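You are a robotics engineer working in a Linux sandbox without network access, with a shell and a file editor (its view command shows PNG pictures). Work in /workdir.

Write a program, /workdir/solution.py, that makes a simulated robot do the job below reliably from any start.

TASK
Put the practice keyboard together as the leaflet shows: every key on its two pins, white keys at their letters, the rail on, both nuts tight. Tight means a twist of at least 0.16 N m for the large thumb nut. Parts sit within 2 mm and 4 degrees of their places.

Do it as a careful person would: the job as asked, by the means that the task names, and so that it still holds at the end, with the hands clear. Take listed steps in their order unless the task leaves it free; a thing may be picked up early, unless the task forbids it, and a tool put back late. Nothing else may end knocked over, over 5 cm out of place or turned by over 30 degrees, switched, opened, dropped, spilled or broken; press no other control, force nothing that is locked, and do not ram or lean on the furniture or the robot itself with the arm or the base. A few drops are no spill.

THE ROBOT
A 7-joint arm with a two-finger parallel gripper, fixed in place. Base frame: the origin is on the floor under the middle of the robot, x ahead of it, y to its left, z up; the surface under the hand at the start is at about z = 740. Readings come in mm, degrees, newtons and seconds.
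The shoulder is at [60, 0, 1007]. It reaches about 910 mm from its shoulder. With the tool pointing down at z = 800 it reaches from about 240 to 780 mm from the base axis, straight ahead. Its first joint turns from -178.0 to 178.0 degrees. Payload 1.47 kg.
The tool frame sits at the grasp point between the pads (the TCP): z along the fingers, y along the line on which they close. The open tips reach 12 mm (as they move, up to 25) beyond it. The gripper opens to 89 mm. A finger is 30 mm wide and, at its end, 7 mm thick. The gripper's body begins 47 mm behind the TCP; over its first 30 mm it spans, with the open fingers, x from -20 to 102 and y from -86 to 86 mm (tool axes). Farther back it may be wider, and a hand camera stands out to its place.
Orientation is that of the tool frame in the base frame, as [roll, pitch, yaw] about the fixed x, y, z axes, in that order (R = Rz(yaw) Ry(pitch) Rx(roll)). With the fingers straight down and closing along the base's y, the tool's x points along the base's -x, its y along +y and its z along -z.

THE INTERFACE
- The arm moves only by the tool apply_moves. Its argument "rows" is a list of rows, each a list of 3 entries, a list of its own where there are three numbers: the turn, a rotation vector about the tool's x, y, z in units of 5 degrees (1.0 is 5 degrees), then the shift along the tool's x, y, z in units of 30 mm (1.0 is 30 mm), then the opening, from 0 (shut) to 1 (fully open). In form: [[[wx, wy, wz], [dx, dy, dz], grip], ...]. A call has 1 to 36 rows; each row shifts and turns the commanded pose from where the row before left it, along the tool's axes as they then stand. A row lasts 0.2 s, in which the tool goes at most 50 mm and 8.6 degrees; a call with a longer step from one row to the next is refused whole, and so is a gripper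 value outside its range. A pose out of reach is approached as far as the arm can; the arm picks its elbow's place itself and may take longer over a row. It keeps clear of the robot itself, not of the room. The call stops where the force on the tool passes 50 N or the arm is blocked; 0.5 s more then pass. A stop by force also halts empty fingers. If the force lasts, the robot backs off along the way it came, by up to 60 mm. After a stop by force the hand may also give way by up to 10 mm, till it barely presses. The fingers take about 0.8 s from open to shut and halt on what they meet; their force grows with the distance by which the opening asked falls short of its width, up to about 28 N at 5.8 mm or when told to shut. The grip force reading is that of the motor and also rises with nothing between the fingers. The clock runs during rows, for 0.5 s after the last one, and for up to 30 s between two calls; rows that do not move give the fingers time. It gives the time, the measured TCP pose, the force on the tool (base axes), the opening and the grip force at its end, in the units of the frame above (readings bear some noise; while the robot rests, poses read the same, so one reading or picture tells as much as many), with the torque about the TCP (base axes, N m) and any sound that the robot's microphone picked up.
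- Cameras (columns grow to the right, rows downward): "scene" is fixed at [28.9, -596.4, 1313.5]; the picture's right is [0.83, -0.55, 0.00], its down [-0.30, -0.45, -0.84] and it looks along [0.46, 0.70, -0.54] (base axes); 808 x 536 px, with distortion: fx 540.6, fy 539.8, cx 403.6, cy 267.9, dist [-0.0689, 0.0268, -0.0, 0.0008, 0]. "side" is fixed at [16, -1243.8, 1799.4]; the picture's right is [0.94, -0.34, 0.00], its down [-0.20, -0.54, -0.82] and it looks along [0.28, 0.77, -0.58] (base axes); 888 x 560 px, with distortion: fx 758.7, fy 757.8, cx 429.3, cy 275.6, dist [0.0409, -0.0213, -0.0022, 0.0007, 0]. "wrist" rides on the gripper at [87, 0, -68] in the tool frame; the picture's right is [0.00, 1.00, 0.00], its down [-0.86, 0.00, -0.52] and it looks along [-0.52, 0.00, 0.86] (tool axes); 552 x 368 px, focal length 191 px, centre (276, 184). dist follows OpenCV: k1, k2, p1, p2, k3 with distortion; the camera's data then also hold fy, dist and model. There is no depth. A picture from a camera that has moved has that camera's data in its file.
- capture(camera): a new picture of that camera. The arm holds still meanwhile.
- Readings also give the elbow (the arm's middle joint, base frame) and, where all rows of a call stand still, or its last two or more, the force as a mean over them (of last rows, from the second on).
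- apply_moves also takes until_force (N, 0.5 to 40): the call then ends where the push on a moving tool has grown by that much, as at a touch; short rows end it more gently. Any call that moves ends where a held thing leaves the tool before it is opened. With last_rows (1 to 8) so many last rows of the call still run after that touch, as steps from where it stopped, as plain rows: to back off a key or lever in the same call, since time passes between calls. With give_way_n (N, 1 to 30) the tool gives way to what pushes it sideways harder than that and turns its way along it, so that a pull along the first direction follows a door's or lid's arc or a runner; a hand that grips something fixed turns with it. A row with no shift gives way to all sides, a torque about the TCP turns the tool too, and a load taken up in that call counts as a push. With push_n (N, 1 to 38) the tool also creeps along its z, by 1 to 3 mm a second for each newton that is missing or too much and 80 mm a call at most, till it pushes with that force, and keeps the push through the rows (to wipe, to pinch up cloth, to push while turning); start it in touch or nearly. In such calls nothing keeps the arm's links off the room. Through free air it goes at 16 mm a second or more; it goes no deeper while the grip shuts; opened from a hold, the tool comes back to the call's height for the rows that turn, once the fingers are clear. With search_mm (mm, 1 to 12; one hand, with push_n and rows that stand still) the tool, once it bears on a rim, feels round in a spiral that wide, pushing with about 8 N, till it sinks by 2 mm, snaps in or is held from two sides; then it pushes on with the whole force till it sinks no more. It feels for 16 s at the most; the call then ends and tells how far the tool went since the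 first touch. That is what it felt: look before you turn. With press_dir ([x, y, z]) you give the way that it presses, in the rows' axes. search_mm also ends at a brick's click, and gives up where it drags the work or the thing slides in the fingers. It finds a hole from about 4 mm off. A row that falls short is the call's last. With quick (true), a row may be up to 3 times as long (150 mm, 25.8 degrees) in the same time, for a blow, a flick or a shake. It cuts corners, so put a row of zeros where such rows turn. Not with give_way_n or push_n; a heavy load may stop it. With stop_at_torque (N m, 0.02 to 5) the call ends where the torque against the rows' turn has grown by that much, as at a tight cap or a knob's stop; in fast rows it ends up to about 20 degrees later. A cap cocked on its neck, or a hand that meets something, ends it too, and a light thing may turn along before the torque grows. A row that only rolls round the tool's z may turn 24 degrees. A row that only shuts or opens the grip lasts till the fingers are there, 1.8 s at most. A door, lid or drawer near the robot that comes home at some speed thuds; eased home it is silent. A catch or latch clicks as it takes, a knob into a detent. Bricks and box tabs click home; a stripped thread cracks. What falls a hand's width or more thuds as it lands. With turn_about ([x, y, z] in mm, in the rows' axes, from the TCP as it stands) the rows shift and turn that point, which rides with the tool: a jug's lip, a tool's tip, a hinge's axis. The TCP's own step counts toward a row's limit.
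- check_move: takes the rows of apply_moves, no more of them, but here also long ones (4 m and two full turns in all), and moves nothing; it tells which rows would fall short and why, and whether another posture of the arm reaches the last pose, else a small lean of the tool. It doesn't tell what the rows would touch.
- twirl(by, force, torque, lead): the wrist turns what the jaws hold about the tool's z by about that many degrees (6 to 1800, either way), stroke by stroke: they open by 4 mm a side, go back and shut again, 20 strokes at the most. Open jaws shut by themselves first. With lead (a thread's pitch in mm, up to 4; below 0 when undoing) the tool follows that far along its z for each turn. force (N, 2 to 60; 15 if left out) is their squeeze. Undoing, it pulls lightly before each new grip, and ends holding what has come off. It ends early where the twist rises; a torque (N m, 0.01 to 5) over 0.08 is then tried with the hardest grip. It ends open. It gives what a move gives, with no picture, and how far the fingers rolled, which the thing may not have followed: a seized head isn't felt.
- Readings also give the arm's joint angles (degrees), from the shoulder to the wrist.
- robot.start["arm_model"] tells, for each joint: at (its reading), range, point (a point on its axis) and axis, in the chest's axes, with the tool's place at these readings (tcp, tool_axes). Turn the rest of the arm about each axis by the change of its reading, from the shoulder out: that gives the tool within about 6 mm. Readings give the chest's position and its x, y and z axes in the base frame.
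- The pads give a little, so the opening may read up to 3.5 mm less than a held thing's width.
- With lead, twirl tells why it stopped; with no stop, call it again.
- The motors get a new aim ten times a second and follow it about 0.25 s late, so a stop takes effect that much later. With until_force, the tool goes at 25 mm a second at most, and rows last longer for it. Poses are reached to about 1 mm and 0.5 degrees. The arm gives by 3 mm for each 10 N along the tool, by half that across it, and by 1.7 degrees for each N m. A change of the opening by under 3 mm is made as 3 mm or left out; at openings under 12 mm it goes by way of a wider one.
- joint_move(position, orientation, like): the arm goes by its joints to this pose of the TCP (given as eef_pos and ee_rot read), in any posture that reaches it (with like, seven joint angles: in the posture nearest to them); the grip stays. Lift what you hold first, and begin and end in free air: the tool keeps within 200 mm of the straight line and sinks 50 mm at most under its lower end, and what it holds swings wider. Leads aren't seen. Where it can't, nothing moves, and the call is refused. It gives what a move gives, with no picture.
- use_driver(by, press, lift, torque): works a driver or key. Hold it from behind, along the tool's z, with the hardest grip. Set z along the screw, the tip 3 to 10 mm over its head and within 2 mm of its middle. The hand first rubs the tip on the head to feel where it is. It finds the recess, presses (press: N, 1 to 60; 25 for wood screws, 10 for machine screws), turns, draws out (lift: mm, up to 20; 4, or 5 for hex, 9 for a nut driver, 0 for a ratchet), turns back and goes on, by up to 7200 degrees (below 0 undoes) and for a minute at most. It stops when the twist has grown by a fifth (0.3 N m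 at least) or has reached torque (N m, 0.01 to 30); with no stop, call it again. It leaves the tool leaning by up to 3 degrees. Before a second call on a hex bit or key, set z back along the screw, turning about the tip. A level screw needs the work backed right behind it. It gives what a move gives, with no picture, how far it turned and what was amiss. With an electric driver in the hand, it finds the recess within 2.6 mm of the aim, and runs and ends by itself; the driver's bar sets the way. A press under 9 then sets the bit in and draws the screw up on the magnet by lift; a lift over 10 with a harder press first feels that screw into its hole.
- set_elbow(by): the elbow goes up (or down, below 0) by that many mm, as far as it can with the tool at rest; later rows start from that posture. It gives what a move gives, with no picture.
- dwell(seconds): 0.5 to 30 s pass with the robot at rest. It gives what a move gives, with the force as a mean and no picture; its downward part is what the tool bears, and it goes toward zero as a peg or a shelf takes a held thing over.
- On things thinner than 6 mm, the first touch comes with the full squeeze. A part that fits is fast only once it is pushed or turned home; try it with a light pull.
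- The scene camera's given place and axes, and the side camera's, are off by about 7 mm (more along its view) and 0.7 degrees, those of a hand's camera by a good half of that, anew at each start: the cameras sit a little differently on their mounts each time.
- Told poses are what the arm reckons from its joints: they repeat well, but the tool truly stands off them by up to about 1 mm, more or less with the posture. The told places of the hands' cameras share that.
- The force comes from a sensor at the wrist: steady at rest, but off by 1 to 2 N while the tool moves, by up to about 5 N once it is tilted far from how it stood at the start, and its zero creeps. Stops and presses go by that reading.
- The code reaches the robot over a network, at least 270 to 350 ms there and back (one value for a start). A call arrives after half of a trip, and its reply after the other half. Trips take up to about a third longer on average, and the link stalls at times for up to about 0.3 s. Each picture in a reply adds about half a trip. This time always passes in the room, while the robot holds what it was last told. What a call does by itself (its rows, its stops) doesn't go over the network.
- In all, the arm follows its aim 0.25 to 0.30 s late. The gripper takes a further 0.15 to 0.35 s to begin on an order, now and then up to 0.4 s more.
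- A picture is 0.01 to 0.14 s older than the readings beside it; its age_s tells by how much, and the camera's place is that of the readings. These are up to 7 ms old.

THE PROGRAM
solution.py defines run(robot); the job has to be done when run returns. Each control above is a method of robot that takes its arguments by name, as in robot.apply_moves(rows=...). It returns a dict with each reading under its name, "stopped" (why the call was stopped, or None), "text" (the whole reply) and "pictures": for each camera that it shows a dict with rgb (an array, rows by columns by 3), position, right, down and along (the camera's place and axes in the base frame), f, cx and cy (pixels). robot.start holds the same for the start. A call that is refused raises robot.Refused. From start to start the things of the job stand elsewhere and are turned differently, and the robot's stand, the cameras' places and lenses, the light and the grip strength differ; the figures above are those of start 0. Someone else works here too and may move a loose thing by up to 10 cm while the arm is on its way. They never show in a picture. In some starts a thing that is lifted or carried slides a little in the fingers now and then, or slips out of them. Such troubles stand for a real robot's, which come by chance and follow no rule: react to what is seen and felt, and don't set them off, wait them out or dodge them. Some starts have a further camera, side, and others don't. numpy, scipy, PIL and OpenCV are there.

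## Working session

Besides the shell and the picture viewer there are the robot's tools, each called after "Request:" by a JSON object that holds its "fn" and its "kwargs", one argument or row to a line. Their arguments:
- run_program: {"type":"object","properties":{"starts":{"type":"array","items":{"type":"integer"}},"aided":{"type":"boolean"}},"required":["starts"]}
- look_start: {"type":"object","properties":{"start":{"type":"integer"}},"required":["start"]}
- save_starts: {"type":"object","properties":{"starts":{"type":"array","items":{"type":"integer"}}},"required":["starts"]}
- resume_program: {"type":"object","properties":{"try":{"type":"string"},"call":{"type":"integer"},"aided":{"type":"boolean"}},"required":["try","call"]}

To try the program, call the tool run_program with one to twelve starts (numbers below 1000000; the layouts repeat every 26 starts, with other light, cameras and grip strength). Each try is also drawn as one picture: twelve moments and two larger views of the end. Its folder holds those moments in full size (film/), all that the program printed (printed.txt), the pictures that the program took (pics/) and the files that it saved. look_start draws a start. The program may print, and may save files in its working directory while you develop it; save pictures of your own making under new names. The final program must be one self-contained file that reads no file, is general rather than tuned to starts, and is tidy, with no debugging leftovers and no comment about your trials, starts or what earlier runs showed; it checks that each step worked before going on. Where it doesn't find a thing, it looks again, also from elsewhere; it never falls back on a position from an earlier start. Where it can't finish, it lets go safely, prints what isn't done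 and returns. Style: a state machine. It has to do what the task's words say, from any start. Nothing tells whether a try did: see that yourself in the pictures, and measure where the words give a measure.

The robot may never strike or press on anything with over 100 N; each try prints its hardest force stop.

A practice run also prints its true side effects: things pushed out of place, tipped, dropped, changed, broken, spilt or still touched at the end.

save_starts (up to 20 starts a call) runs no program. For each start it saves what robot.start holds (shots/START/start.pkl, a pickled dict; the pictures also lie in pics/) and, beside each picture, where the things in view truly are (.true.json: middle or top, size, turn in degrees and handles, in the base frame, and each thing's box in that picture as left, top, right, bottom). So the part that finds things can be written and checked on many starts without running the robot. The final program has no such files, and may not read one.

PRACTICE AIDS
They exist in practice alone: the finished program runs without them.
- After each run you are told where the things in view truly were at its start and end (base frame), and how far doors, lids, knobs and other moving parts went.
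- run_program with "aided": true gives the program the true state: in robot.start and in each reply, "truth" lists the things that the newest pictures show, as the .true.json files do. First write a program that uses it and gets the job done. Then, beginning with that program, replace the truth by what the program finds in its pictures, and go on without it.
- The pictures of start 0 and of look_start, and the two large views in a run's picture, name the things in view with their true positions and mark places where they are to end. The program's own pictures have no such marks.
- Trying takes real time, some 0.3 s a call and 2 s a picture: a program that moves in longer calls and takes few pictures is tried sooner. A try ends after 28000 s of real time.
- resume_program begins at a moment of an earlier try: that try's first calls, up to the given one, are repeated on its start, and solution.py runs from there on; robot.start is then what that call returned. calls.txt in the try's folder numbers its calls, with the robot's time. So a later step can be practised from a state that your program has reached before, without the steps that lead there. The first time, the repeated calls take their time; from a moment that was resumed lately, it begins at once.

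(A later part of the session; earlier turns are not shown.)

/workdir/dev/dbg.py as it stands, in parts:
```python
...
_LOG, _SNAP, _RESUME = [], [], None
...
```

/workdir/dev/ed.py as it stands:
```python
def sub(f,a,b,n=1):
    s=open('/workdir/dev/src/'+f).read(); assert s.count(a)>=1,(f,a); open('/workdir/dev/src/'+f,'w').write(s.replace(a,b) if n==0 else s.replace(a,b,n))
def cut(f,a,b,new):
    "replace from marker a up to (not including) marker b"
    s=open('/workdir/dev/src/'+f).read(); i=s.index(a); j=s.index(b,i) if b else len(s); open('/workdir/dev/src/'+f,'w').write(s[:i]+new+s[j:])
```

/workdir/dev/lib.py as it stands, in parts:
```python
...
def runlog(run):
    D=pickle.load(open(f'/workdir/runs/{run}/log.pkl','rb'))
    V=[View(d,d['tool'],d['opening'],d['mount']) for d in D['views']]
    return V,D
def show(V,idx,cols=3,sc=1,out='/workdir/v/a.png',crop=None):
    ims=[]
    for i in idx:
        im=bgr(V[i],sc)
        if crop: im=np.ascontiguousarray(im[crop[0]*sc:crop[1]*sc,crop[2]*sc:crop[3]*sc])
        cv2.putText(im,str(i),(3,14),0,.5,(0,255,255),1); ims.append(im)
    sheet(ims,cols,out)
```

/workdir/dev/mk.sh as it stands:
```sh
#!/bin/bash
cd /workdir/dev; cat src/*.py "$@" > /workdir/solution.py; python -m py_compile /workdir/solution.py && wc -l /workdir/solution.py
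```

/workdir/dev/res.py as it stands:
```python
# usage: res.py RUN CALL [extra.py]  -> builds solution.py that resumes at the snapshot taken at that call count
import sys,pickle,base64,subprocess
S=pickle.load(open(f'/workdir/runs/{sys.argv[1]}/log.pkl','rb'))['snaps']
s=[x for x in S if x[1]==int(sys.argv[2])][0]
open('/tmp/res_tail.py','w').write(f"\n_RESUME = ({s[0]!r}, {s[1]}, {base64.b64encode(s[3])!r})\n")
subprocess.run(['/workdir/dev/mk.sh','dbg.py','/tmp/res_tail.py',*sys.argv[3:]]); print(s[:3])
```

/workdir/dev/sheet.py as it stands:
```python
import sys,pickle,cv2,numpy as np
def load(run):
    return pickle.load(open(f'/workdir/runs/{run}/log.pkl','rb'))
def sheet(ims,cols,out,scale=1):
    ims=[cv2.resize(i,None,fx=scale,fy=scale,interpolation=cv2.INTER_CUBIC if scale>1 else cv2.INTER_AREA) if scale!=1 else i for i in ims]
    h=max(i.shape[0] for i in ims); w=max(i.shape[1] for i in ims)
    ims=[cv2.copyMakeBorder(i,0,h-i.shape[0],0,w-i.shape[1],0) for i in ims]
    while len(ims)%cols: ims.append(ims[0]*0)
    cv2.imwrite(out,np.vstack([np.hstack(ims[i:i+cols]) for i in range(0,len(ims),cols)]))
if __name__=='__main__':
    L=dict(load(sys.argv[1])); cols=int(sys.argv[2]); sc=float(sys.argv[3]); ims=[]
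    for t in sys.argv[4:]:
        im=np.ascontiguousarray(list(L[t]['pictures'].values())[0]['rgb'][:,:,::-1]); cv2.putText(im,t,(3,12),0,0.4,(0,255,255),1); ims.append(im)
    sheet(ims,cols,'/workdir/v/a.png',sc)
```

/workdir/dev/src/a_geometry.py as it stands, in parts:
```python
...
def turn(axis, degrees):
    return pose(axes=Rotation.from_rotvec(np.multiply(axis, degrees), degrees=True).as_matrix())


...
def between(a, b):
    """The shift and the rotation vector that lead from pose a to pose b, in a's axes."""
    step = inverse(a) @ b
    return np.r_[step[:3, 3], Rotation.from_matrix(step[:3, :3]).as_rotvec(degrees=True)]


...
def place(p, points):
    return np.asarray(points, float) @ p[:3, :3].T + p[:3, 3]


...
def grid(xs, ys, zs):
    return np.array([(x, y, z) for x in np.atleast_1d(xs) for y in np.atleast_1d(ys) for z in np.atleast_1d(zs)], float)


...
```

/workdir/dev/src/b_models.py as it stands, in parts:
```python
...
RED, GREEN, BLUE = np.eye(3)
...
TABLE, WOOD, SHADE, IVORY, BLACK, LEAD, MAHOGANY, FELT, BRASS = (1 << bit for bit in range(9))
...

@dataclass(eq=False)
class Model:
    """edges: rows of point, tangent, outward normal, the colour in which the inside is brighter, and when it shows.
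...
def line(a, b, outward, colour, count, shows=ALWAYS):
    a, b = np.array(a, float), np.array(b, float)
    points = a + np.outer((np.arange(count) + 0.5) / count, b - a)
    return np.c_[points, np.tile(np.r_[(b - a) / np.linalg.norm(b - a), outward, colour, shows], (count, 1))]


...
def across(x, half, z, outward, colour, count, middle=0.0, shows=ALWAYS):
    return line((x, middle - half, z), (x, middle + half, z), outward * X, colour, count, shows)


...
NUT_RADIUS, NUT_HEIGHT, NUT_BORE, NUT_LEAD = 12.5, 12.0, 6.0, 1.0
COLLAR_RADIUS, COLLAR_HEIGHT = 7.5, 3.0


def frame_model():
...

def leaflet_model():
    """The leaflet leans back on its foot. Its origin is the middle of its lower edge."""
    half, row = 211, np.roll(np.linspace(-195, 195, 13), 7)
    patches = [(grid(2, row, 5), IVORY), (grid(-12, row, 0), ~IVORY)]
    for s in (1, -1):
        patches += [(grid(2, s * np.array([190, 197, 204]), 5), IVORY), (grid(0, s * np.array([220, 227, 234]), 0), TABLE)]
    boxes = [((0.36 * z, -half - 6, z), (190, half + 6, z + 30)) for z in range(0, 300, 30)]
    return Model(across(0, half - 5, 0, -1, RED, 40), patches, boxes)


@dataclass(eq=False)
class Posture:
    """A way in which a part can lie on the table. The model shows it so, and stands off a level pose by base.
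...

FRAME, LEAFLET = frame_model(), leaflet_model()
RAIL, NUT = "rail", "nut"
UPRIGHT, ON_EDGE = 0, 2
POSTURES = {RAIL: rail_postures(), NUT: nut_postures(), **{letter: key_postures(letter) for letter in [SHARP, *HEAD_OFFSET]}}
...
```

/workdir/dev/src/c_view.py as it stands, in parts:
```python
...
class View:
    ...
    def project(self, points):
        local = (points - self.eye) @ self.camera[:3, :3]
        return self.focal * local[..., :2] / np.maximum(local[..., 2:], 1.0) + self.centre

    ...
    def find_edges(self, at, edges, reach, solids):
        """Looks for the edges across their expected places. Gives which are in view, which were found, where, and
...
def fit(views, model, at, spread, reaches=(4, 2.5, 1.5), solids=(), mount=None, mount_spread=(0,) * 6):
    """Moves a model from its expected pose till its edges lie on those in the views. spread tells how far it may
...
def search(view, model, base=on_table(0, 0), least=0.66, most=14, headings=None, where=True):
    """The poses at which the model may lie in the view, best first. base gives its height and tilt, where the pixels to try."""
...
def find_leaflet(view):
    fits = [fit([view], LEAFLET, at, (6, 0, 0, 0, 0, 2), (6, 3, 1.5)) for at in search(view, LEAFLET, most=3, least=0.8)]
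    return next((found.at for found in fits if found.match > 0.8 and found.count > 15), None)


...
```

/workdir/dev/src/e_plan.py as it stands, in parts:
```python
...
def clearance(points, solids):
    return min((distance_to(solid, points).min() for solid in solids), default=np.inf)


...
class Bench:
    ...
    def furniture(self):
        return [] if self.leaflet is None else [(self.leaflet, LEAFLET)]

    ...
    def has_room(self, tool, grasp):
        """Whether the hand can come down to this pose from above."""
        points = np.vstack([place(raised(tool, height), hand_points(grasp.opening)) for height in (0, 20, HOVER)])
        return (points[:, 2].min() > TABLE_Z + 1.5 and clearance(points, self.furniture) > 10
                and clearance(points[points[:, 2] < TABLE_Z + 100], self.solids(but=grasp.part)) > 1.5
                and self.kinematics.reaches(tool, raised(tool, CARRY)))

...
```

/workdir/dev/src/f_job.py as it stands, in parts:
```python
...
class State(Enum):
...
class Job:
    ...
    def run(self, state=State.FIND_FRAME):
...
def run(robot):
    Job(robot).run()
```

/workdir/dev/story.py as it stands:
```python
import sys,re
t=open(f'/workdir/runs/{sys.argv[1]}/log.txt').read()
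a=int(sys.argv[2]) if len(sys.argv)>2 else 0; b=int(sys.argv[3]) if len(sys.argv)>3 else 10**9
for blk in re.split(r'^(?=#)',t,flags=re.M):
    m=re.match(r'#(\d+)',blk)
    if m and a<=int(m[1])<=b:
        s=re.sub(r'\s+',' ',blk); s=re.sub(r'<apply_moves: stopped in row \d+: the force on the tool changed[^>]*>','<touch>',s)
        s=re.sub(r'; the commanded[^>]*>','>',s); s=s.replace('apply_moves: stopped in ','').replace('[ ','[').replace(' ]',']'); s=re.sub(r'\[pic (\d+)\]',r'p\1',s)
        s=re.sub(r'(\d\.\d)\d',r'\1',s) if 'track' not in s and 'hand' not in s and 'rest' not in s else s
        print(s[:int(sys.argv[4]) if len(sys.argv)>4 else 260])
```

View /workdir/v/a.png

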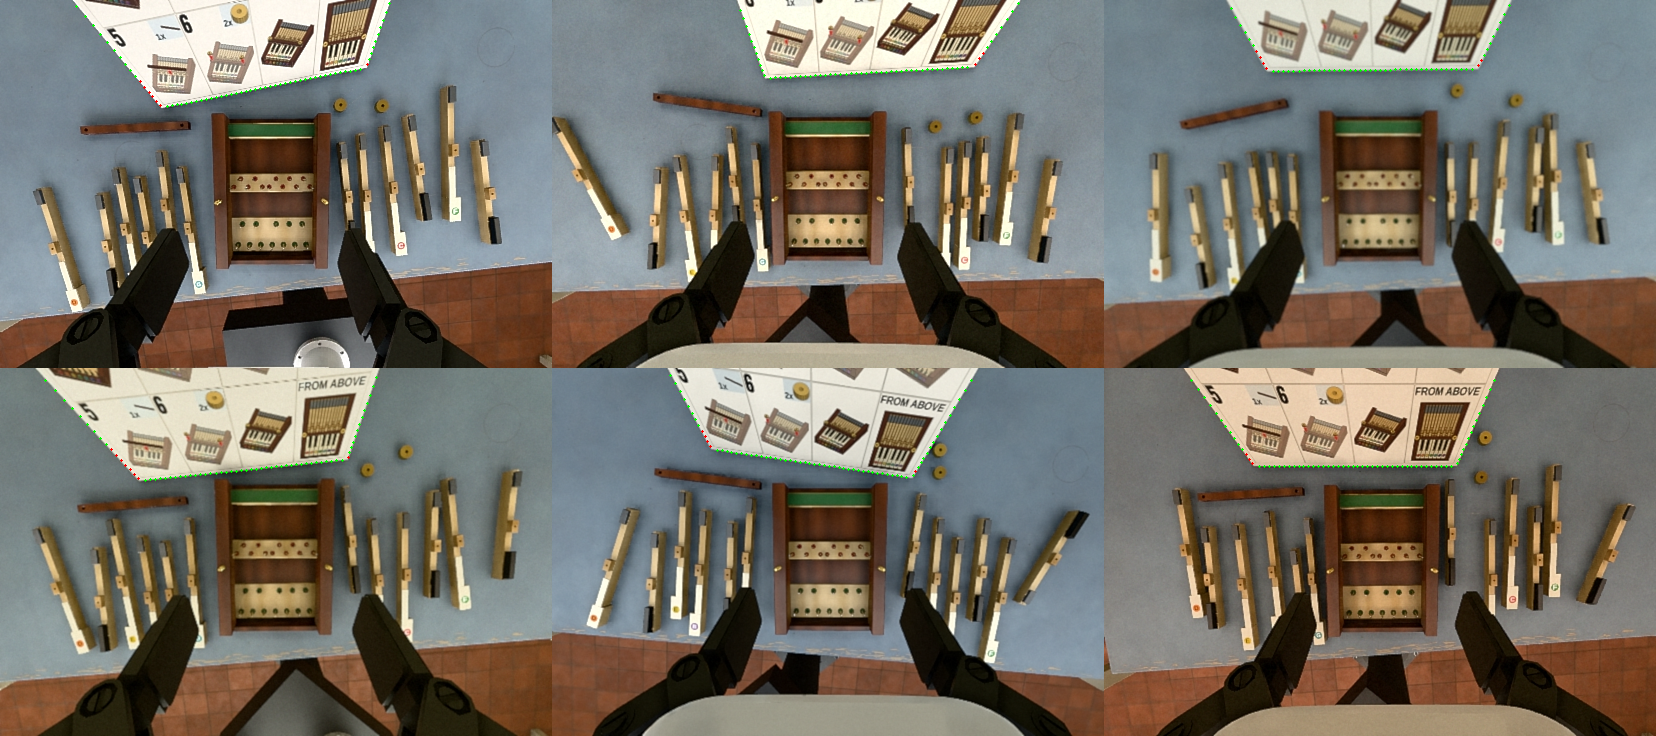

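```bash
cd /workdir/dev; cat > z3.py <<'E'
from lib import *
import os
def lm(half,slope=0.5,top=200):
    e=[across(0,half-5,0,-1,RED,40)]+[line((0,s*half,2),(slope*top,s*half,top),s*Y,RED,20) for s in (1,-1)]
    return Model(np.vstack(e),LEAFLET.patches,[])
for r in ['016_start13','017_start11','017_start2','017_start4','017_start5','017_start9']:
    V,D=runlog(r); o=[]
    for half in (208,210,212,214,216):
        M=lm(half); v=V[6]
        f=fit([v],M,D['leaflet'],(3,6,0,0,4,1),(12,8,5,3,1.5))
        seen,ok,tg,n=v.find_edges(f.at,M.edges,1.5,[]); e=((v.project(place(f.at,M.edges[:,:3]))-tg)*n).sum(1)[ok]
        o.append(f'{half}:{between(D["leaflet"],f.at)[[1,4]]} {np.sqrt((e**2).mean()):.2f}')
    print(r,*o)
E
python z3.py
```

```text
016_start13 208:[-3.97 -0.75] 0.44 210:[-3.22  0.64] 0.44 212:[-2.74  2.48] 0.13 214:[-2.53  4.25] 0.19 216:[-2.32  6.07] 0.48
017_start11 208:[ 2.23 -1.78] 0.39 210:[1.   0.01] 0.35 212:[0.14 2.39] 0.14 214:[-0.66  4.82] 0.21 216:[-1.62  7.05] 0.37
017_start2 208:[-2.75 -2.77] 0.40 210:[-2.45 -0.8 ] 0.45 212:[-2.39  1.36] 0.20 214:[-2.18  3.93] 0.12 216:[-2.09  6.56] 0.33
017_start4 208:[-8.28 -0.14] 0.43 210:[-7.21  1.08] 0.45 212:[-6.45  2.46] 0.21 214:[-5.76  3.82] 0.14 216:[-4.98  5.32] 0.42
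017_start5 208:[-3.19 -0.54] 0.51 210:[-2.81  0.92] 0.42 212:[-2.46  2.49] 0.17 214:[-2.06  4.11] 0.17 216:[-1.67  5.68] 0.43
017_start9 208:[-3.9  -0.16] 0.47 210:[-3.19  1.25] 0.39 212:[-2.61  2.77] 0.10 214:[-2.06  4.27] 0.18 216:[-1.39  5.75] 0.44
```

```bash
cd /workdir/dev; cat > /tmp/e.py <<'E'
import sys; sys.path.insert(0,'/workdir/dev')
from ed import *
cut('b_models.py','def leaflet_model','@dataclass(eq=False)\nclass Posture','''def leaflet_model():
    """The leaflet leans back on its foot. Its origin is the middle of its lower edge."""
    half, row, up = LEAFLET_HALF, np.roll(np.linspace(-195, 195, 13), 7), turn(Y, LEAFLET_LEAN)[:3, 2]
    edges = [across(0, half - 5, 0, -1, RED, 40)]
    edges += [line(s * half * Y, s * half * Y + 120 * up, s * Y, RED, 10) for s in (1, -1)]
    patches = [(grid(2, row, 5), IVORY), (grid(-12, row, 0), ~IVORY)]
    for s in (1, -1):
        patches += [(grid(2, s * np.array([190, 197, 204]), 5), IVORY), (grid(0, s * np.array([220, 227, 234]), 0), TABLE)]
    return Model(np.vstack(edges), patches, [])


''')
sub('b_models.py','COLLAR_RADIUS, COLLAR_HEIGHT = 7.5, 3.0\n','COLLAR_RADIUS, COLLAR_HEIGHT = 7.5, 3.0\nLEAFLET_HALF, LEAFLET_LEAN = 213.0, 30.0\n')
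sub('b_models.py','FRAME, LEAFLET = frame_model(), leaflet_model()\n','''FRAME, LEAFLET = frame_model(), leaflet_model()
LEAFLET_BODY = replace(LEAFLET, boxes=[((-2, -LEAFLET_HALF - 1, 0), (165, LEAFLET_HALF + 1, 320))])
''')
sub('c_view.py','''fits = [fit([view], LEAFLET, at, (6, 0, 0, 0, 0, 2), (6, 3, 1.5)) for at in search(view, LEAFLET, most=3, least=0.8)]
    return next((found.at for found in fits if found.match > 0.8 and found.count > 15), None)''','''fits = [fit([view], LEAFLET, at, (6, 6, 0, 0, 0, 2), (8, 5, 3, 1.5)) for at in search(view, LEAFLET, most=3, least=0.8)]
    return next((found.at for found in fits if found.match > 0.65 and found.count > 25), None)''')
sub('e_plan.py','[(self.leaflet, LEAFLET)]','[(self.leaflet @ turn(Y, LEAFLET_LEAN), LEAFLET_BODY)]')
sub('e_plan.py','clearance(points, self.furniture) > 10','clearance(points, self.furniture) > 7')
E
python /tmp/e.py; cat > z3.py <<'E'
from lib import *
import os
for r in sorted(glob.glob('/workdir/runs/01[67]_start*')):
    V,D=runlog(os.path.basename(r)); o=[]
    for i in range(6,11):
        v=V[i]
        fits=[fit([v], LEAFLET, at, (6, 6, 0, 0, 0, 2), (8, 5, 3, 1.5)) for at in search(v, LEAFLET, most=3, least=0.8)]
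        o+=[f'{i}:{between(D["frame"],f.at)[[0,1,5]].round(1)}{f.match:.2f}/{f.count}' for f in fits[:1]]
    print(os.path.basename(r),*o)
E
python z3.py; python pl.py
```

```text
016_start13 6:[210.5  16.9  10.4]1.00/59 7:[210.8  14.2  10.4]1.00/56 9:[211.9  19.6  10.5]1.00/50
016_start16 6:[277.1  25.5   5.7]1.00/53 7:[276.6  23.5   5.7]1.00/49 9:[277.   27.2   5.7]1.00/47
017_start1 6:[288.9  49.1   0.8]1.00/53 7:[288.9  46.2   0.8]1.00/49 9:[288.7  51.2   0.8]1.00/46
017_start11 6:[236.2 -84.1   2.8]1.00/59 9:[237.4 -81.1   2.8]1.00/54
017_start12 6:[ 294.7 -101.1    5.9]1.00/51 9:[294.5 -98.3   5.9]1.00/47
017_start14 6:[239.3  75.1  -7.1]1.00/57 7:[240.   71.7  -7.1]0.91/48
017_start2 6:[240.8  12.1   0.7]1.00/58 7:[240.9   9.7   0.7]0.98/52 9:[242.   13.8   0.7]0.92/47
017_start3 6:[275.4 -77.    3.7]1.00/54 7:[274.5 -74.4   3.7]0.87/41 9:[276.  -74.7   3.7]1.00/50
017_start4 6:[178.9  64.    5.3]1.00/60 7:[179.   61.3   5.3]1.00/60 9:[179.6  66.7   5.3]0.96/50
017_start5 6:[200.5  38.   -7.8]1.00/60 7:[200.2  35.3  -7.9]1.00/56 9:[204.9  71.2  -7.9]0.90/47
017_start6 6:[290.2  39.7   3.8]1.00/51 7:[291.5  37.2   3.8]1.00/46 9:[289.8  42.6   3.8]1.00/45
017_start7 6:[272.6  43.    1.1]1.00/53 7:[272.2  40.    1.1]1.00/49 9:[272.9  45.4   1.1]0.98/45
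017_start8 6:[238.8  50.5  10. ]1.00/57 7:[240.1  48.3  10. ]1.00/54 9:[238.3  53.2  10. ]1.00/47
017_start9 6:[199.7  55.8  -0.5]1.00/60 7:[200.   54.   -0.7]1.00/60 9:[200.3  58.4  -0.6]1.00/53
0  1s rail:[r10] {}
1  2s black:[r2] nut:[r2] {}
2  6s D:[r9] rail:[r21] nut:[r2] nut:[r2] {}
3  1s D:[r7] rail:[r15] {}
4  1s D:[r2] rail:[r3] {}
5  1s black:[r5] nut:[r3] nut:[r5] {}
6  1s nut:[r2] {}
7  2s D:[r21] rail:[r1] {}
8  1s D:[r2] {}
9  1s rail:[r5] nut:[r4] {}
10  1s rail:[r5] nut:[r5] {}
11  2s D:[r7] rail:[r7] nut:[r2] {}
12  1s black:[r2] D:[r12] rail:[r5] {}
13  0s  {}
14  0s  {}
15  1s black:[r9] nut:[r2] {}
16  0s D:[r2] {}
17  2s D:[r21] {}
18 (no leaflet) 0s rail:[r2] {}
19  1s nut:[r5] {}
20  1s rail:[r8] {}
21  0s  {}
22 (no leaflet) 3s black:[r21] nut:[r2] nut:[r2] {}
23 (no leaflet) 4s black:[r7] D:[r5] rail:[r21] nut:[r3] {}
24  1s D:[r7] rail:[r8] {}
25 (no leaflet) 1s nut:[r5] {}
```

```bash
cd /workdir/dev; python story.py 017_start2 205 225 | cut -c1-170; cat > x1.py <<'E'


def experiment(job):
    job.todo = job.todo[:1]
    job.run(State[_RESUME[0]])
E
python res.py 017_start2 218 x1.py
```

```text
#208 401s CHOOSE G grasp True [-2. 0. -44.4 0. 0. 0.] [-56.9 174.5 1.1] 
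#208 401s APPROACH G p52 track [0.16 -0.39 0.] 1.0 1.0 154 
#211 407s PICK G down True [-0.31 -0.07 0.3 0.2 0.1 -0.03] 19.2 p53 track [0.15 -0.03 -0.] 0.95 1.0 147 grip 12.0 23.1 [0.2 0.3 0.] 
#216 415s CARRY G <row 6: the held thing left the tool> <sound> ['heard: thud'] brought False 0.0 [-0.1 0.2 0.] [-55.5 171.9 90.3] 
#218 419s LOOK_AROUND G p54 nut[197, -156, -42]3.3 nut[178, -276, -42]3.3 A[-30, -194, 1]3.3 B[-48, 248, 5]3.3 rail[151, 290, 102]3.1 
#222 424s CHOOSE G 
#222 424s SURVEY G p55 p56 p57 p58 p59 leaflet [241. 14. 1.] nut[197, -156, -42]3.3 nut[178, -276, -42]3.3 A[-30, -194, 1]3.3 B[-48, 248, 5]3.3 rail[152, 291, 102]3.1 
1567 /workdir/solution.py
('LOOK_AROUND', 218, 418.8)
```

Request:
{"fn": "resume_program", "kwargs": {
  "try": "017_start2",
  "call": 218,
  "aided": true
}}

```text
start 2: the program ran to its end; ended at 522 s after 50 calls; force stops 0; side effects: none; picture: runs/020_start2/film.png
truly, at the start (base frame, mm): key frame middle [359.0, 449.0, 779.0], turned -48.0 degrees; white c key middle [532.0, 263.0, 753.0], turned -50.0 degrees; black key middle [193.0, 585.0, 755.0], turned -45.0 degrees; white d key middle [6.0, 748.0, 753.0], turned -53.0 degrees; black key middle [650.0, 112.0, 755.0], turned -35.0 degrees; white e key middle [90.0, 626.0, 753.0], turned -45.0 degrees; white f key middle [617.0, 191.0, 753.0], turned -42.0 degrees; black key middle [449.0, 329.0, 755.0], turned -45.0 degrees; white g key middle [196.0, 533.0, 753.0], turned -47.0 degrees; black key middle [588.0, 222.0, 755.0], turned -46.0 degrees; white a key middle [460.0, 279.0, 753.0], turned -47.0 degrees; black key middle [30.0, 658.0, 755.0], turned -43.0 degrees; white b key middle [147.0, 597.0, 753.0], turned -42.0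 degrees; key stop rail middle [277.0, 765.0, 747.0], turned -36.0 degrees; large thumb nut middle [611.0, 465.0, 746.0], turned -39.0 degrees; large thumb nut middle [677.0, 364.0, 746.0], turned -56.0 degrees
truly, at the end (base frame, mm): key frame middle [359.0, 449.0, 779.0], turned -48.0 degrees; white c key middle [313.0, 502.0, 781.0], turned -48.0 degrees; black key middle [358.0, 492.0, 783.0], turned -48.0 degrees; white d key middle [330.0, 485.0, 781.0], turned -48.0 degrees; black key middle [422.0, 422.0, 783.0], turned -48.0 degrees; white e key middle [345.0, 468.0, 781.0], turned -48.0 degrees; white f key middle [361.0, 451.0, 781.0], turned -48.0 degrees; black key middle [339.0, 513.0, 783.0], turned -48.0 degrees; white g key middle [377.0, 433.0, 781.0], turned -48.0 degrees; black key middle [385.0, 461.0, 783.0], turned -48.0 degrees; white a key middle [460.0, 279.0, 753.0], turned -47.0 degrees; black key middle [403.0, 442.0, 783.0], turned -47.0 degrees; white b key middle [147.0, 597.0, 753.0], turned -42.0 degrees; key stop rail middle [277.0, 765.0, 747.0], turned -36.0 degrees; large thumb nut middle [611.0, 465.0, 746.0], turned -39.0 degrees; large thumb nut middle [677.0, 364.0, 746.0], turned -56.0 degrees
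```

```bash
cd /workdir/dev; cat ../runs/020_start2/log.txt | cut -c1-200; python -c "
from lib import *
V,D=runlog('020_start2'); print(len(V)); show(V,range(min(len(V),12)),3)"
```

```text
#218 419s LOOK_AROUND G
   [pic 0]
   nut[197, -156, -42]3.3 nut[178, -276, -42]3.3 A[-30, -194, 1]3.3 B[-48, 248, 5]3.3 G~~[-60, 152, 4]3.3 rail[151, 290, 102]3.1
#222 424s CHOOSE G
  grasp 2 2 [-30.    0.  -28.4   0.    0.    0. ] [-60.49 151.88   3.63]
#222 424s APPROACH G
   [pic 1]
  confirm 2:1.00/1.00 [-0.14 -0.42 -0.12] 92
#225 429s PICK G
  down True [ 0.07  0.2  -0.08  0.2   0.05 -0.21] 24.8
   [pic 2]
  track [-0.09 -0.08  0.  ] 0.93 1.0 76
  grip 20.0 22.4 [-0.1  0.   0.8]
#230 437s SET_DOWN G
  brought True 20.0 [-0.3  0.2 -0.8] [  19.64 -250.19   39.67]
    <apply_moves: stopped in row 16: the force on the tool changed by as much as was asked; the commanded pose now lies on the r>
  set [  20. -250.    0.] [-0.04  0.47  0.02  0.11 -0.1  -0.17] 0.02547524137662549 [0.1 0.5 0.1] 20.0
#234 452s CHOOSE G
  grasp 0.5 2 [  0.    29.71 -27.68   7.85  -7.85  89.75] [  20. -250.    0.]
#234 452s APPROACH G
   [pic 3]
  confirm 2:0.99/1.00 [ 0.56  1.16 -0.36] 105
#238 460s PICK G
  down True [-0.58  0.49 -0.08 -0.06 -0.01 -0.19] 31.2
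   [pic 4]
  track [-0.62 -0.66  0.15] 0.89 0.75 77
  grip 24.0 22.8 [0.1 0.4 0. ]
#243 468s SET_DOWN G
  brought True 24.0 [0.1 0.9 0.1] [  19.51 -270.14   46.25]
    <apply_moves: stopped in row 17: the force on the tool changed by as much as was asked; the commanded pose now lies on the r>
  set [  20. -270.    0.] [-0.09 -0.7   0.15 -0.11 -0.13  0.03] 0.7163413638296561 [-0.2  1.3  0.5] 24.0
#247 481s LOOK_AROUND G
   [pic 5]
   nut[197, -156, -42]3.3 nut[178, -276, -42]3.3 A[-30, -194, 1]3.3 B[-48, 248, 5]3.3 G[20, -262, -1]3.3 rail[151, 290, 102]3.1
#251 490s CHOOSE G
  grasp 0.0 0 [ -2.    0.  -44.4   0.    0.    0. ] [  19.81 -262.31   -0.72]
#251 490s APPROACH G
   [pic 6]
  confirm 0:0.99/0.95 [-0.48 -0.41  0.01] 152
#254 496s PICK G
  down True [-0.07  0.04  0.3   0.1  -0.1   0.06] 19.6
   [pic 7]
  track [ 0.51 -0.25 -0.01] 0.85 0.68 131
  grip 12.0 22.5 [0.5 0.2 0.1]
#259 503s CARRY G
  brought True 12.0 [ 0.3  0.5 -0.8] [ 10.98 -21.72  68.8 ]
#260 508s ALIGN G
   [pic 8]
  hand [-0.17 -0.11  0.43  0.05  0.2   0.05] 0.81 1.0 113
  frame [-0.09  0.18  0.61  0.03 -0.05  0.04] 0.88 0.92 788
#261 508s PUT_ON G
  over [ 0.66 -0.19 27.7  -0.26  0.09  0.09]
  insert [ 0.53  0.24  0.7  -0.26 -0.01  0.09] [2.2 2.2 0.9] [0.0, -0.04, 0.0] 12.0
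#264 515s CHECK G
   [pic 9]
  frame [ 0.34 -0.04  0.95  0.01 -0.14  0.04] 0.91 0.91 904
  rest [ 0.25 -0.19  0.54  0.01  0.33  0.26] [ 0.62 -0.31  1.11] 0.94 0.97 143
#267 518s CHOOSE 
#267 518s RETREAT 
10
```

View /workdir/v/a.png

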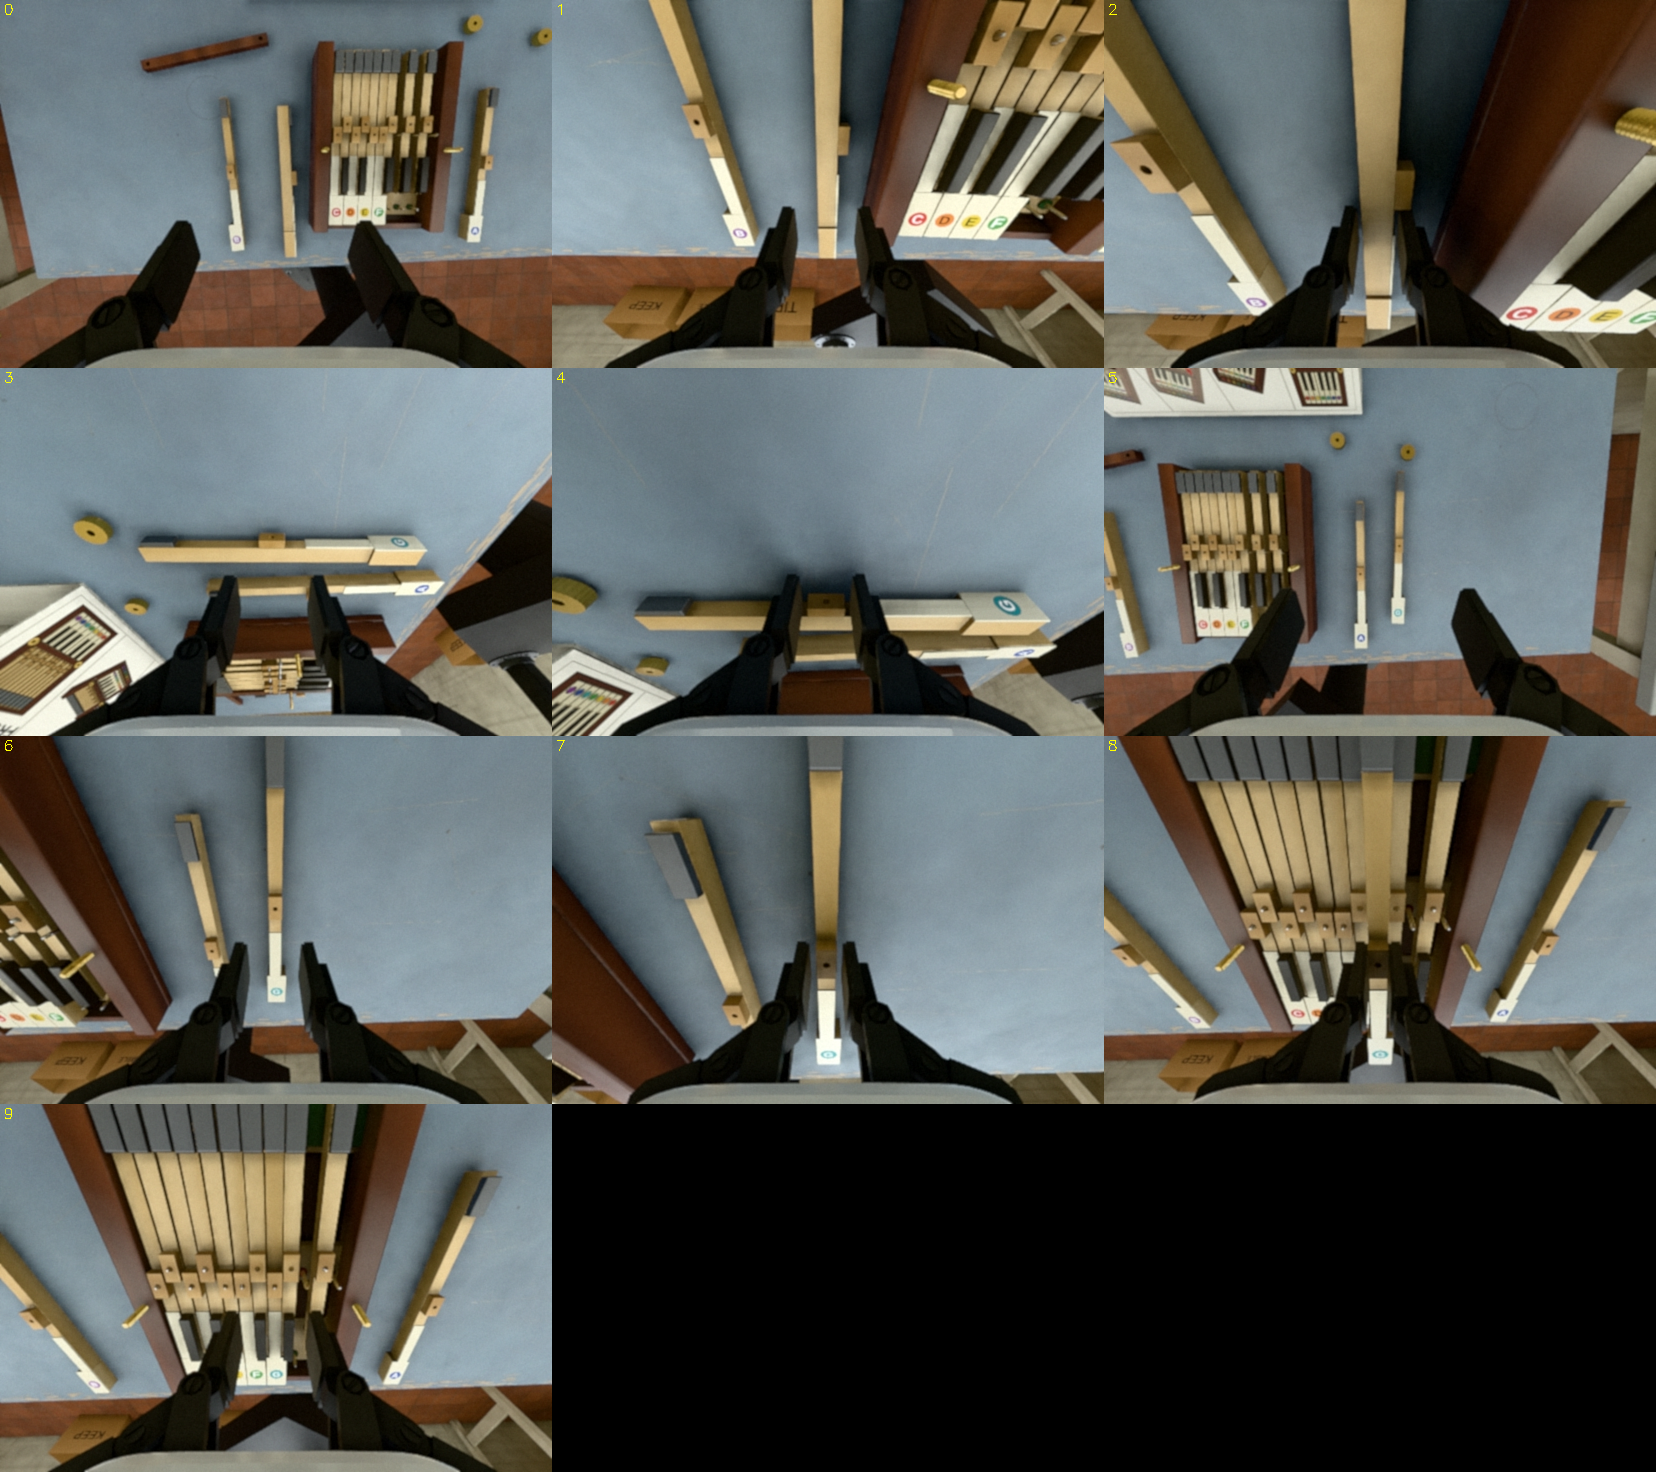

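```bash
cd /workdir/dev; python story.py 017_start4 285 300 | cut -c1-170;  python res.py 017_start4 295 x1.py
```

```text
#288 566s PICK rail down True [0.22 0.37 -0.3 -0. -0.2 -0.07] 22.0 p70 track [-0.23 -0.11 0.01] 0.94 0.9 82 grip 14.8 21.0 [-0.6 -0.2 0.4] 
#293 574s CARRY rail <row 5: the held thing left the tool> brought False 0.0 [-0.5 0.1 -0.2] [20.1 180.2 90.4] 
#295 577s LOOK_AROUND rail p71 nut[175, -185, -41]3.3 nut[209, -259, -41]3.3 rail[21, 229, -1]2.7 
#299 582s CHOOSE rail grasp True [0. 0. -31.4 0. 0. 0.] [21.0 229.4 -1.1] 
#299 582s APPROACH rail p72 track [0.08 0.39 0.11] 0.72 0.38 68 
1567 /workdir/solution.py
('LOOK_AROUND', 295, 577.1)
```

Request:
{"fn": "resume_program", "kwargs": {
  "try": "017_start4",
  "call": 295,
  "aided": true
}}

```text
start 4: the program ran to its end; ended at 1022 s after 228 calls; force stops 0; side effects: none; picture: runs/021_start4/film.png
truly, at the start (base frame, mm): key frame middle [323.0, 414.0, 779.0], turned -49.0 degrees; white c key middle [467.0, 181.0, 753.0], turned -46.0 degrees; black key middle [129.0, 529.0, 755.0], turned -43.0 degrees; white d key middle [-12.0, 702.0, 753.0], turned -35.0 degrees; black key middle [678.0, 97.0, 755.0], turned -50.0 degrees; white e key middle [77.0, 616.0, 753.0], turned -42.0 degrees; white f key middle [585.0, 148.0, 753.0], turned -39.0 degrees; black key middle [449.0, 320.0, 755.0], turned -42.0 degrees; white g key middle [175.0, 506.0, 753.0], turned -47.0 degrees; black key middle [551.0, 186.0, 755.0], turned -47.0 degrees; white a key middle [419.0, 219.0, 753.0], turned -42.0 degrees; black key middle [26.0, 629.0, 755.0], turned -47.0 degrees; white b key middle [87.0, 555.0, 753.0], turned -44.0 degrees; key stop rail middle [220.0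, 702.0, 747.0], turned -45.0 degrees; large thumb nut middle [577.0, 388.0, 746.0], turned 123.0 degrees; large thumb nut middle [651.0, 354.0, 746.0], turned -140.0 degrees
truly, at the end (base frame, mm): key frame middle [323.0, 413.0, 779.0], turned -49.0 degrees; white c key middle [279.0, 468.0, 781.0], turned -49.0 degrees; black key middle [323.0, 457.0, 783.0], turned -49.0 degrees; white d key middle [295.0, 451.0, 781.0], turned -49.0 degrees; black key middle [385.0, 385.0, 783.0], turned -49.0 degrees; white e key middle [310.0, 433.0, 781.0], turned -49.0 degrees; white f key middle [325.0, 415.0, 781.0], turned -49.0 degrees; black key middle [305.0, 478.0, 783.0], turned -49.0 degrees; white g key middle [341.0, 397.0, 781.0], turned -49.0 degrees; black key middle [350.0, 425.0, 783.0], turned -49.0 degrees; white a key middle [356.0, 380.0, 781.0], turned -49.0 degrees; black key middle [367.0, 405.0, 783.0], turned -49.0 degrees; white b key middle [371.0, 362.0, 781.0], turned -49.0 degrees; key stop rail middle [174.0, 618.0, 747.0], turned -139.0 degrees; large thumb nut middle [577.0, 388.0, 746.0], turned 123.0 degrees; large thumb nut middle [651.0, 354.0, 746.0], turned -140.0 degrees
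Not done: rail
```

```bash
cd /workdir/dev; cat > v.py <<'E'
# usage: v.py RUN [first last | i,j,k] -> sheet
from lib import *
V,D=runlog(sys.argv[1])
idx=range(min(len(V),9)) if len(sys.argv)<3 else [int(x) for x in sys.argv[2].split(',')] if len(sys.argv)==3 else range(int(sys.argv[2]),min(len(V),int(sys.argv[3])+1))
show(V,idx,3 if len(idx)!=4 else 2)
E
R=$(ls ../runs | tail -1); python story.py $R 0 9999 230 | head -50; python v.py $R
```

```text
#295 577s LOOK_AROUND rail p0 nut[175, -185, -41]3.3 nut[209, -259, -41]3.3 rail[22, 230, -1]2.8 
#299 582s CHOOSE rail grasp 0.0 0 [0. 0. -31.4 0. 0. 0.] [22.0 229.6 -1.0] 
#299 582s APPROACH rail p1 confirm 0:0.7/0.3 1:0.9/0.8 [-1. -0.0 -0.0] 68 
#302 587s CHOOSE rail grasp 0.5 1 [0. 0. -36.2 0. 0. 0.] [21.0 229.6 -1.0] 
#302 587s APPROACH rail p2 confirm 1:1.0/1.0 0:0.7/0.3 [-0.1 0.0 0.0] 70 
#306 592s PICK rail down True [0.07 -0.21 0.2 -0.2 0.1 -0.19] 21.3 p3 track [0.95 0.22 -0.] 1.0 1.0 63 grip 14.1 21.2 [-0.4 -0.2 0.3] 
#311 600s SET_DOWN rail brought True 14.1 [-0.9 -0.6 0.4] [19.9 250.2 46.1] <touch> set [20. 250. 0.1] [-0.0 0.4 -0.7 -0.3 0.4 0.0] -0.0824401594313258 [-1.8 1.5 1.2] 14.1 
#315 614s LOOK_AROUND rail p4 nut[175, -185, -41]3.3 nut[209, -259, -41]3.3 rail[20, 252, 0]2.5 
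#319 621s CHOOSE rail grasp 0.0 0 [0. 0. -31.4 0. 0. 0.] [20.4 251.5 0.1] 
#319 621s APPROACH rail p5 confirm 0:0.7/0.4 1:1.0/1.0 [0.0 -0.0 0.0] 70 
#322 626s CHOOSE rail grasp 0.5 1 [0. 0. -36.2 0. 0. 0.] [20.4 251.5 0.1] 
#322 626s APPROACH rail p6 confirm 1:1.0/1.0 0:0.7/0.3 [-0.2 0.3 -0.0] 70 
#326 632s PICK rail down True [-0.11 -0.26 -0.1 -0. -0. 0.01] 20.5 p7 track [0.12 -0.02 -0.03] 1.0 1.0 63 grip 14.1 21.0 [-0.8 -0.1 0.2] 
#331 640s SET_DOWN rail brought True 14.1 [-0.5 -0.4 0.2] [20.2 249.6 46.5] <touch> set [20. 250. -0.] [-0.3 0.7 -0.6 -0.2 -0. -0.2] 0.1060025577971373 [-1.9 0.8 1.] 14.1 
#335 653s LOOK_AROUND rail p8 nut[175, -185, -41]3.3 nut[209, -259, -41]3.3 rail[19, 254, -2]2.5 
#339 660s CHOOSE rail grasp 0.0 0 [0. 0. -31.4 0. 0. 0.] [18.9 254.3 -2.] 
#339 660s APPROACH rail p9 confirm 0:0.7/0.3 1:1.0/1.0 [0.5 0.1 0.1] 70 
#342 665s CHOOSE rail grasp 0.5 1 [0. 0. -36.2 0. 0. 0.] [19.5 254.4 -1.9] 
#342 665s APPROACH rail p10 confirm 1:1.0/1.0 0:0.7/0.3 [-0.1 0.1 0.0] 70 
#346 670s PICK rail down True [0.1 0.34 -0.2 -0. -0. 0.26] 21.3 p11 track [-0.16 -0.08 0.01] 1.0 1.0 63 grip 14.1 20.4 [-0.6 -0.3 0.5] 
#351 678s SET_DOWN rail brought True 14.1 [-0.7 -0.3 0.3] [19.5 250.0 45.9] <touch> set [20. 250. -0.] [-0.1 0.9 -0.4 -0.1 -0.0 -0.1] 0.542150879607652 [-1. 0. 0.5] 14.1 
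#355 691s LOOK_AROUND rail p12 nut[175, -185, -41]3.3 nut[209, -259, -41]3.3 rail[20, 251, 0]2.7 
#359 699s CHOOSE rail grasp 0.0 0 [0. 0. -31.4 0. 0. 0.] [20.4 250.7 -0.2] 
#359 699s APPROACH rail p13 confirm 0:0.7/0.3 1:1.0/1.0 [-0.3 -0.2 0.0] 70 
#362 704s LOOK_AROUND rail p14 nut[175, -185, -41]3.3 nut[209, -259, -41]3.3 
#366 710s CHOOSE rail 
#366 710s SURVEY rail p15 p16 p17 p18 p19 leaflet [179. 70. 5.] nut[175, -185, -41]3.3 nut[209, -259, -41]3.3 rail[21, 251, 0]2.8 
#381 741s CHOOSE rail grasp 0.0 0 [0. 0. -31.4 0. 0. 0.] [20.7 250.7 -0.2] 
#381 741s APPROACH rail p20 confirm 0:0.7/0.4 1:1.0/1.0 [-0.0 -0.4 -0.0] 70 
#384 749s LOOK_AROUND rail p21 nut[175, -185, -41]3.3 nut[209, -259, -41]3.3 
#388 755s CHOOSE rail 
#388 755s SURVEY rail p22 p23 p24 p25 p26 leaflet [179. 70. 5.] nut[175, -185, -41]3.3 nut[209, -259, -41]3.3 rail[22, 250, 0]3.0 
#403 786s CHOOSE rail grasp 0.0 0 [0. 0. -31.4 0. 0. 0.] [21.6 250.2 -0.2] 
#403 786s APPROACH rail p27 confirm 0:0.7/0.3 1:1.0/1.0 [-0.9 -0.1 0.0] 70 
#406 796s CHOOSE rail grasp 0.5 1 [0. 0. -36.2 0. 0. 0.] [20.7 250.1 -0.1] 
#406 796s APPROACH rail p28 confirm 1:1.0/1.0 0:0.6/0.4 [-0.1 0.1 -0.0] 70 
#410 801s PICK rail down True [0.09 -0.03 -0.2 -0.1 -0. 0.13] 20.9 p29 track [0.16 0.13 0.02] 0.98 1.0 62 grip 14.1 20.6 [-0.8 -0.3 0.2] 
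#415 809s SET_DOWN rail brought True 14.1 [-0.6 -0.2 0.6] [20.0 250.5 46.0] <touch> set [20. 250. -0.] [0.2 0.0 -0.6 -0.4 -0.1 0.1] -0.313192565346026 [-0.4 -0.5 0.5] 14.1 
#419 821s LOOK_AROUND rail p30 nut[175, -185, -41]3.3 nut[209, -259, -41]3.3 rail[19, 250, 0]2.8 
#423 829s CHOOSE rail grasp 0.0 0 [0. 0. -31.4 0. 0. 0.] [19.1 249.9 0.] 
#423 829s APPROACH rail p31 confirm 0:0.7/0.3 1:1.0/1.0 [0.0 0.6 -0.0] 70 
#426 834s CHOOSE rail grasp 0.5 1 [0. 0. -36.2 0. 0. 0.] [19.2 250.6 -0.0] 
#426 834s APPROACH rail p32 confirm 1:1.0/1.0 0:0.7/0.3 [-0.1 0.2 0.0] 70 
#430 839s PICK rail down True [0.18 -0.32 -0.3 -0. 0.1 0.01] 20.9 p33 track [0.02 -0.27 -0.01] 1.0 1.0 63 grip 14.1 21.5 [-0.7 -0.2 1.2] 
#435 847s SET_DOWN rail brought True 14.1 [-0.7 -0.2 0.4] [20.4 250.0 45.6] <touch> set [20. 250. 0.1] [-0.0 1.5 0.2 0.2 -0.0 -0.0] 1.349283512048578 [-0.4 -0.1 0.2] 14.1 
#439 860s LOOK_AROUND rail p34 nut[175, -185, -41]3.3 nut[209, -259, -41]3.3 rail[22, 249, 0]2.5 
#443 867s CHOOSE rail grasp 0.0 0 [0. 0. -31.4 0. 0. 0.] [21.5 249.1 -0.0] 
#443 867s APPROACH rail p35 confirm 0:0.6/0.3 1:1.0/1.0 [-0.4 0.3 0.0] 70 
#446 872s CHOOSE rail grasp 0.5 1 [0. 0. -36.2 0. 0. 0.] [21.1 249.5 -0.0] 
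#446 872s APPROACH rail p36 confirm 1:1.0/1.0 0:0.7/0.3 [-0.2 0.1 0.0] 70 
```

```bash
cd /workdir/dev; ls ../runs | tail -2; grep -n "<" ../runs/021_start4/log.txt | cut -c1-150 | sort | uniq -c | head; sed -n '/^#359/,/^#366/p' ../runs/021_start4/log.txt | cut -c1-160; python v.py 021_start4 1,3,5,7,9,13; grep -n -i "rail" ../runs/021_start4/*.txt | grep -v log.txt | head -5 | cut -c1-300; ls ../runs/021_start4 ../runs/021_start4/film
```

```text
020_start2
021_start4
      1 121:    <apply_moves: stopped in row 17: the force on the tool changed by as much as was asked; the commanded pose now lies on the r>
      1 143:    <apply_moves: stopped in row 16: the force on the tool changed by as much as was asked; the commanded pose now lies on the r>
      1 165:    <apply_moves: stopped in row 17: the force on the tool changed by as much as was asked; the commanded pose now lies on the r>
      1 187:    <apply_moves: stopped in row 17: the force on the tool changed by as much as was asked; the commanded pose now lies on the r>
      1 209:    <apply_moves: stopped in row 17: the force on the tool changed by as much as was asked; the commanded pose now lies on the r>
      1 21:    <apply_moves: stopped in row 17: the force on the tool changed by as much as was asked; the commanded pose now lies on the r>
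      1 231:    <apply_moves: stopped in row 17: the force on the tool changed by as much as was asked; the commanded pose now lies on the r>
      1 43:    <apply_moves: stopped in row 17: the force on the tool changed by as much as was asked; the commanded pose now lies on the r>
      1 65:    <apply_moves: stopped in row 17: the force on the tool changed by as much as was asked; the commanded pose now lies on the r>
#359 699s CHOOSE rail
  grasp 0.0 0 [  0.    0.  -31.4   0.    0.    0. ] [ 20.49 250.76  -0.2 ]
#359 699s APPROACH rail
   [pic 13]
  confirm 0:0.73/0.38 1:1.00/1.00 [-0.34 -0.25  0.01] 70
#362 704s LOOK_AROUND rail
   [pic 14]
   nut[175, -185, -41]3.3 nut[209, -259, -41]3.3
#366 710s CHOOSE rail
../runs/021_start4/printed.txt:1:Not done: rail
../runs/021_start4:
calls.txt
film
film.png
log.pkl
log.txt
pics
printed.txt
solution.py

../runs/021_start4/film:
00_0s.png
01_33s.png
02_90s.png
03_115s.png
04_168s.png
05_239s.png
06_339s.png
07_466s.png
08_653s.png
09_765s.png
10_898s.png
11_1022s.png
```

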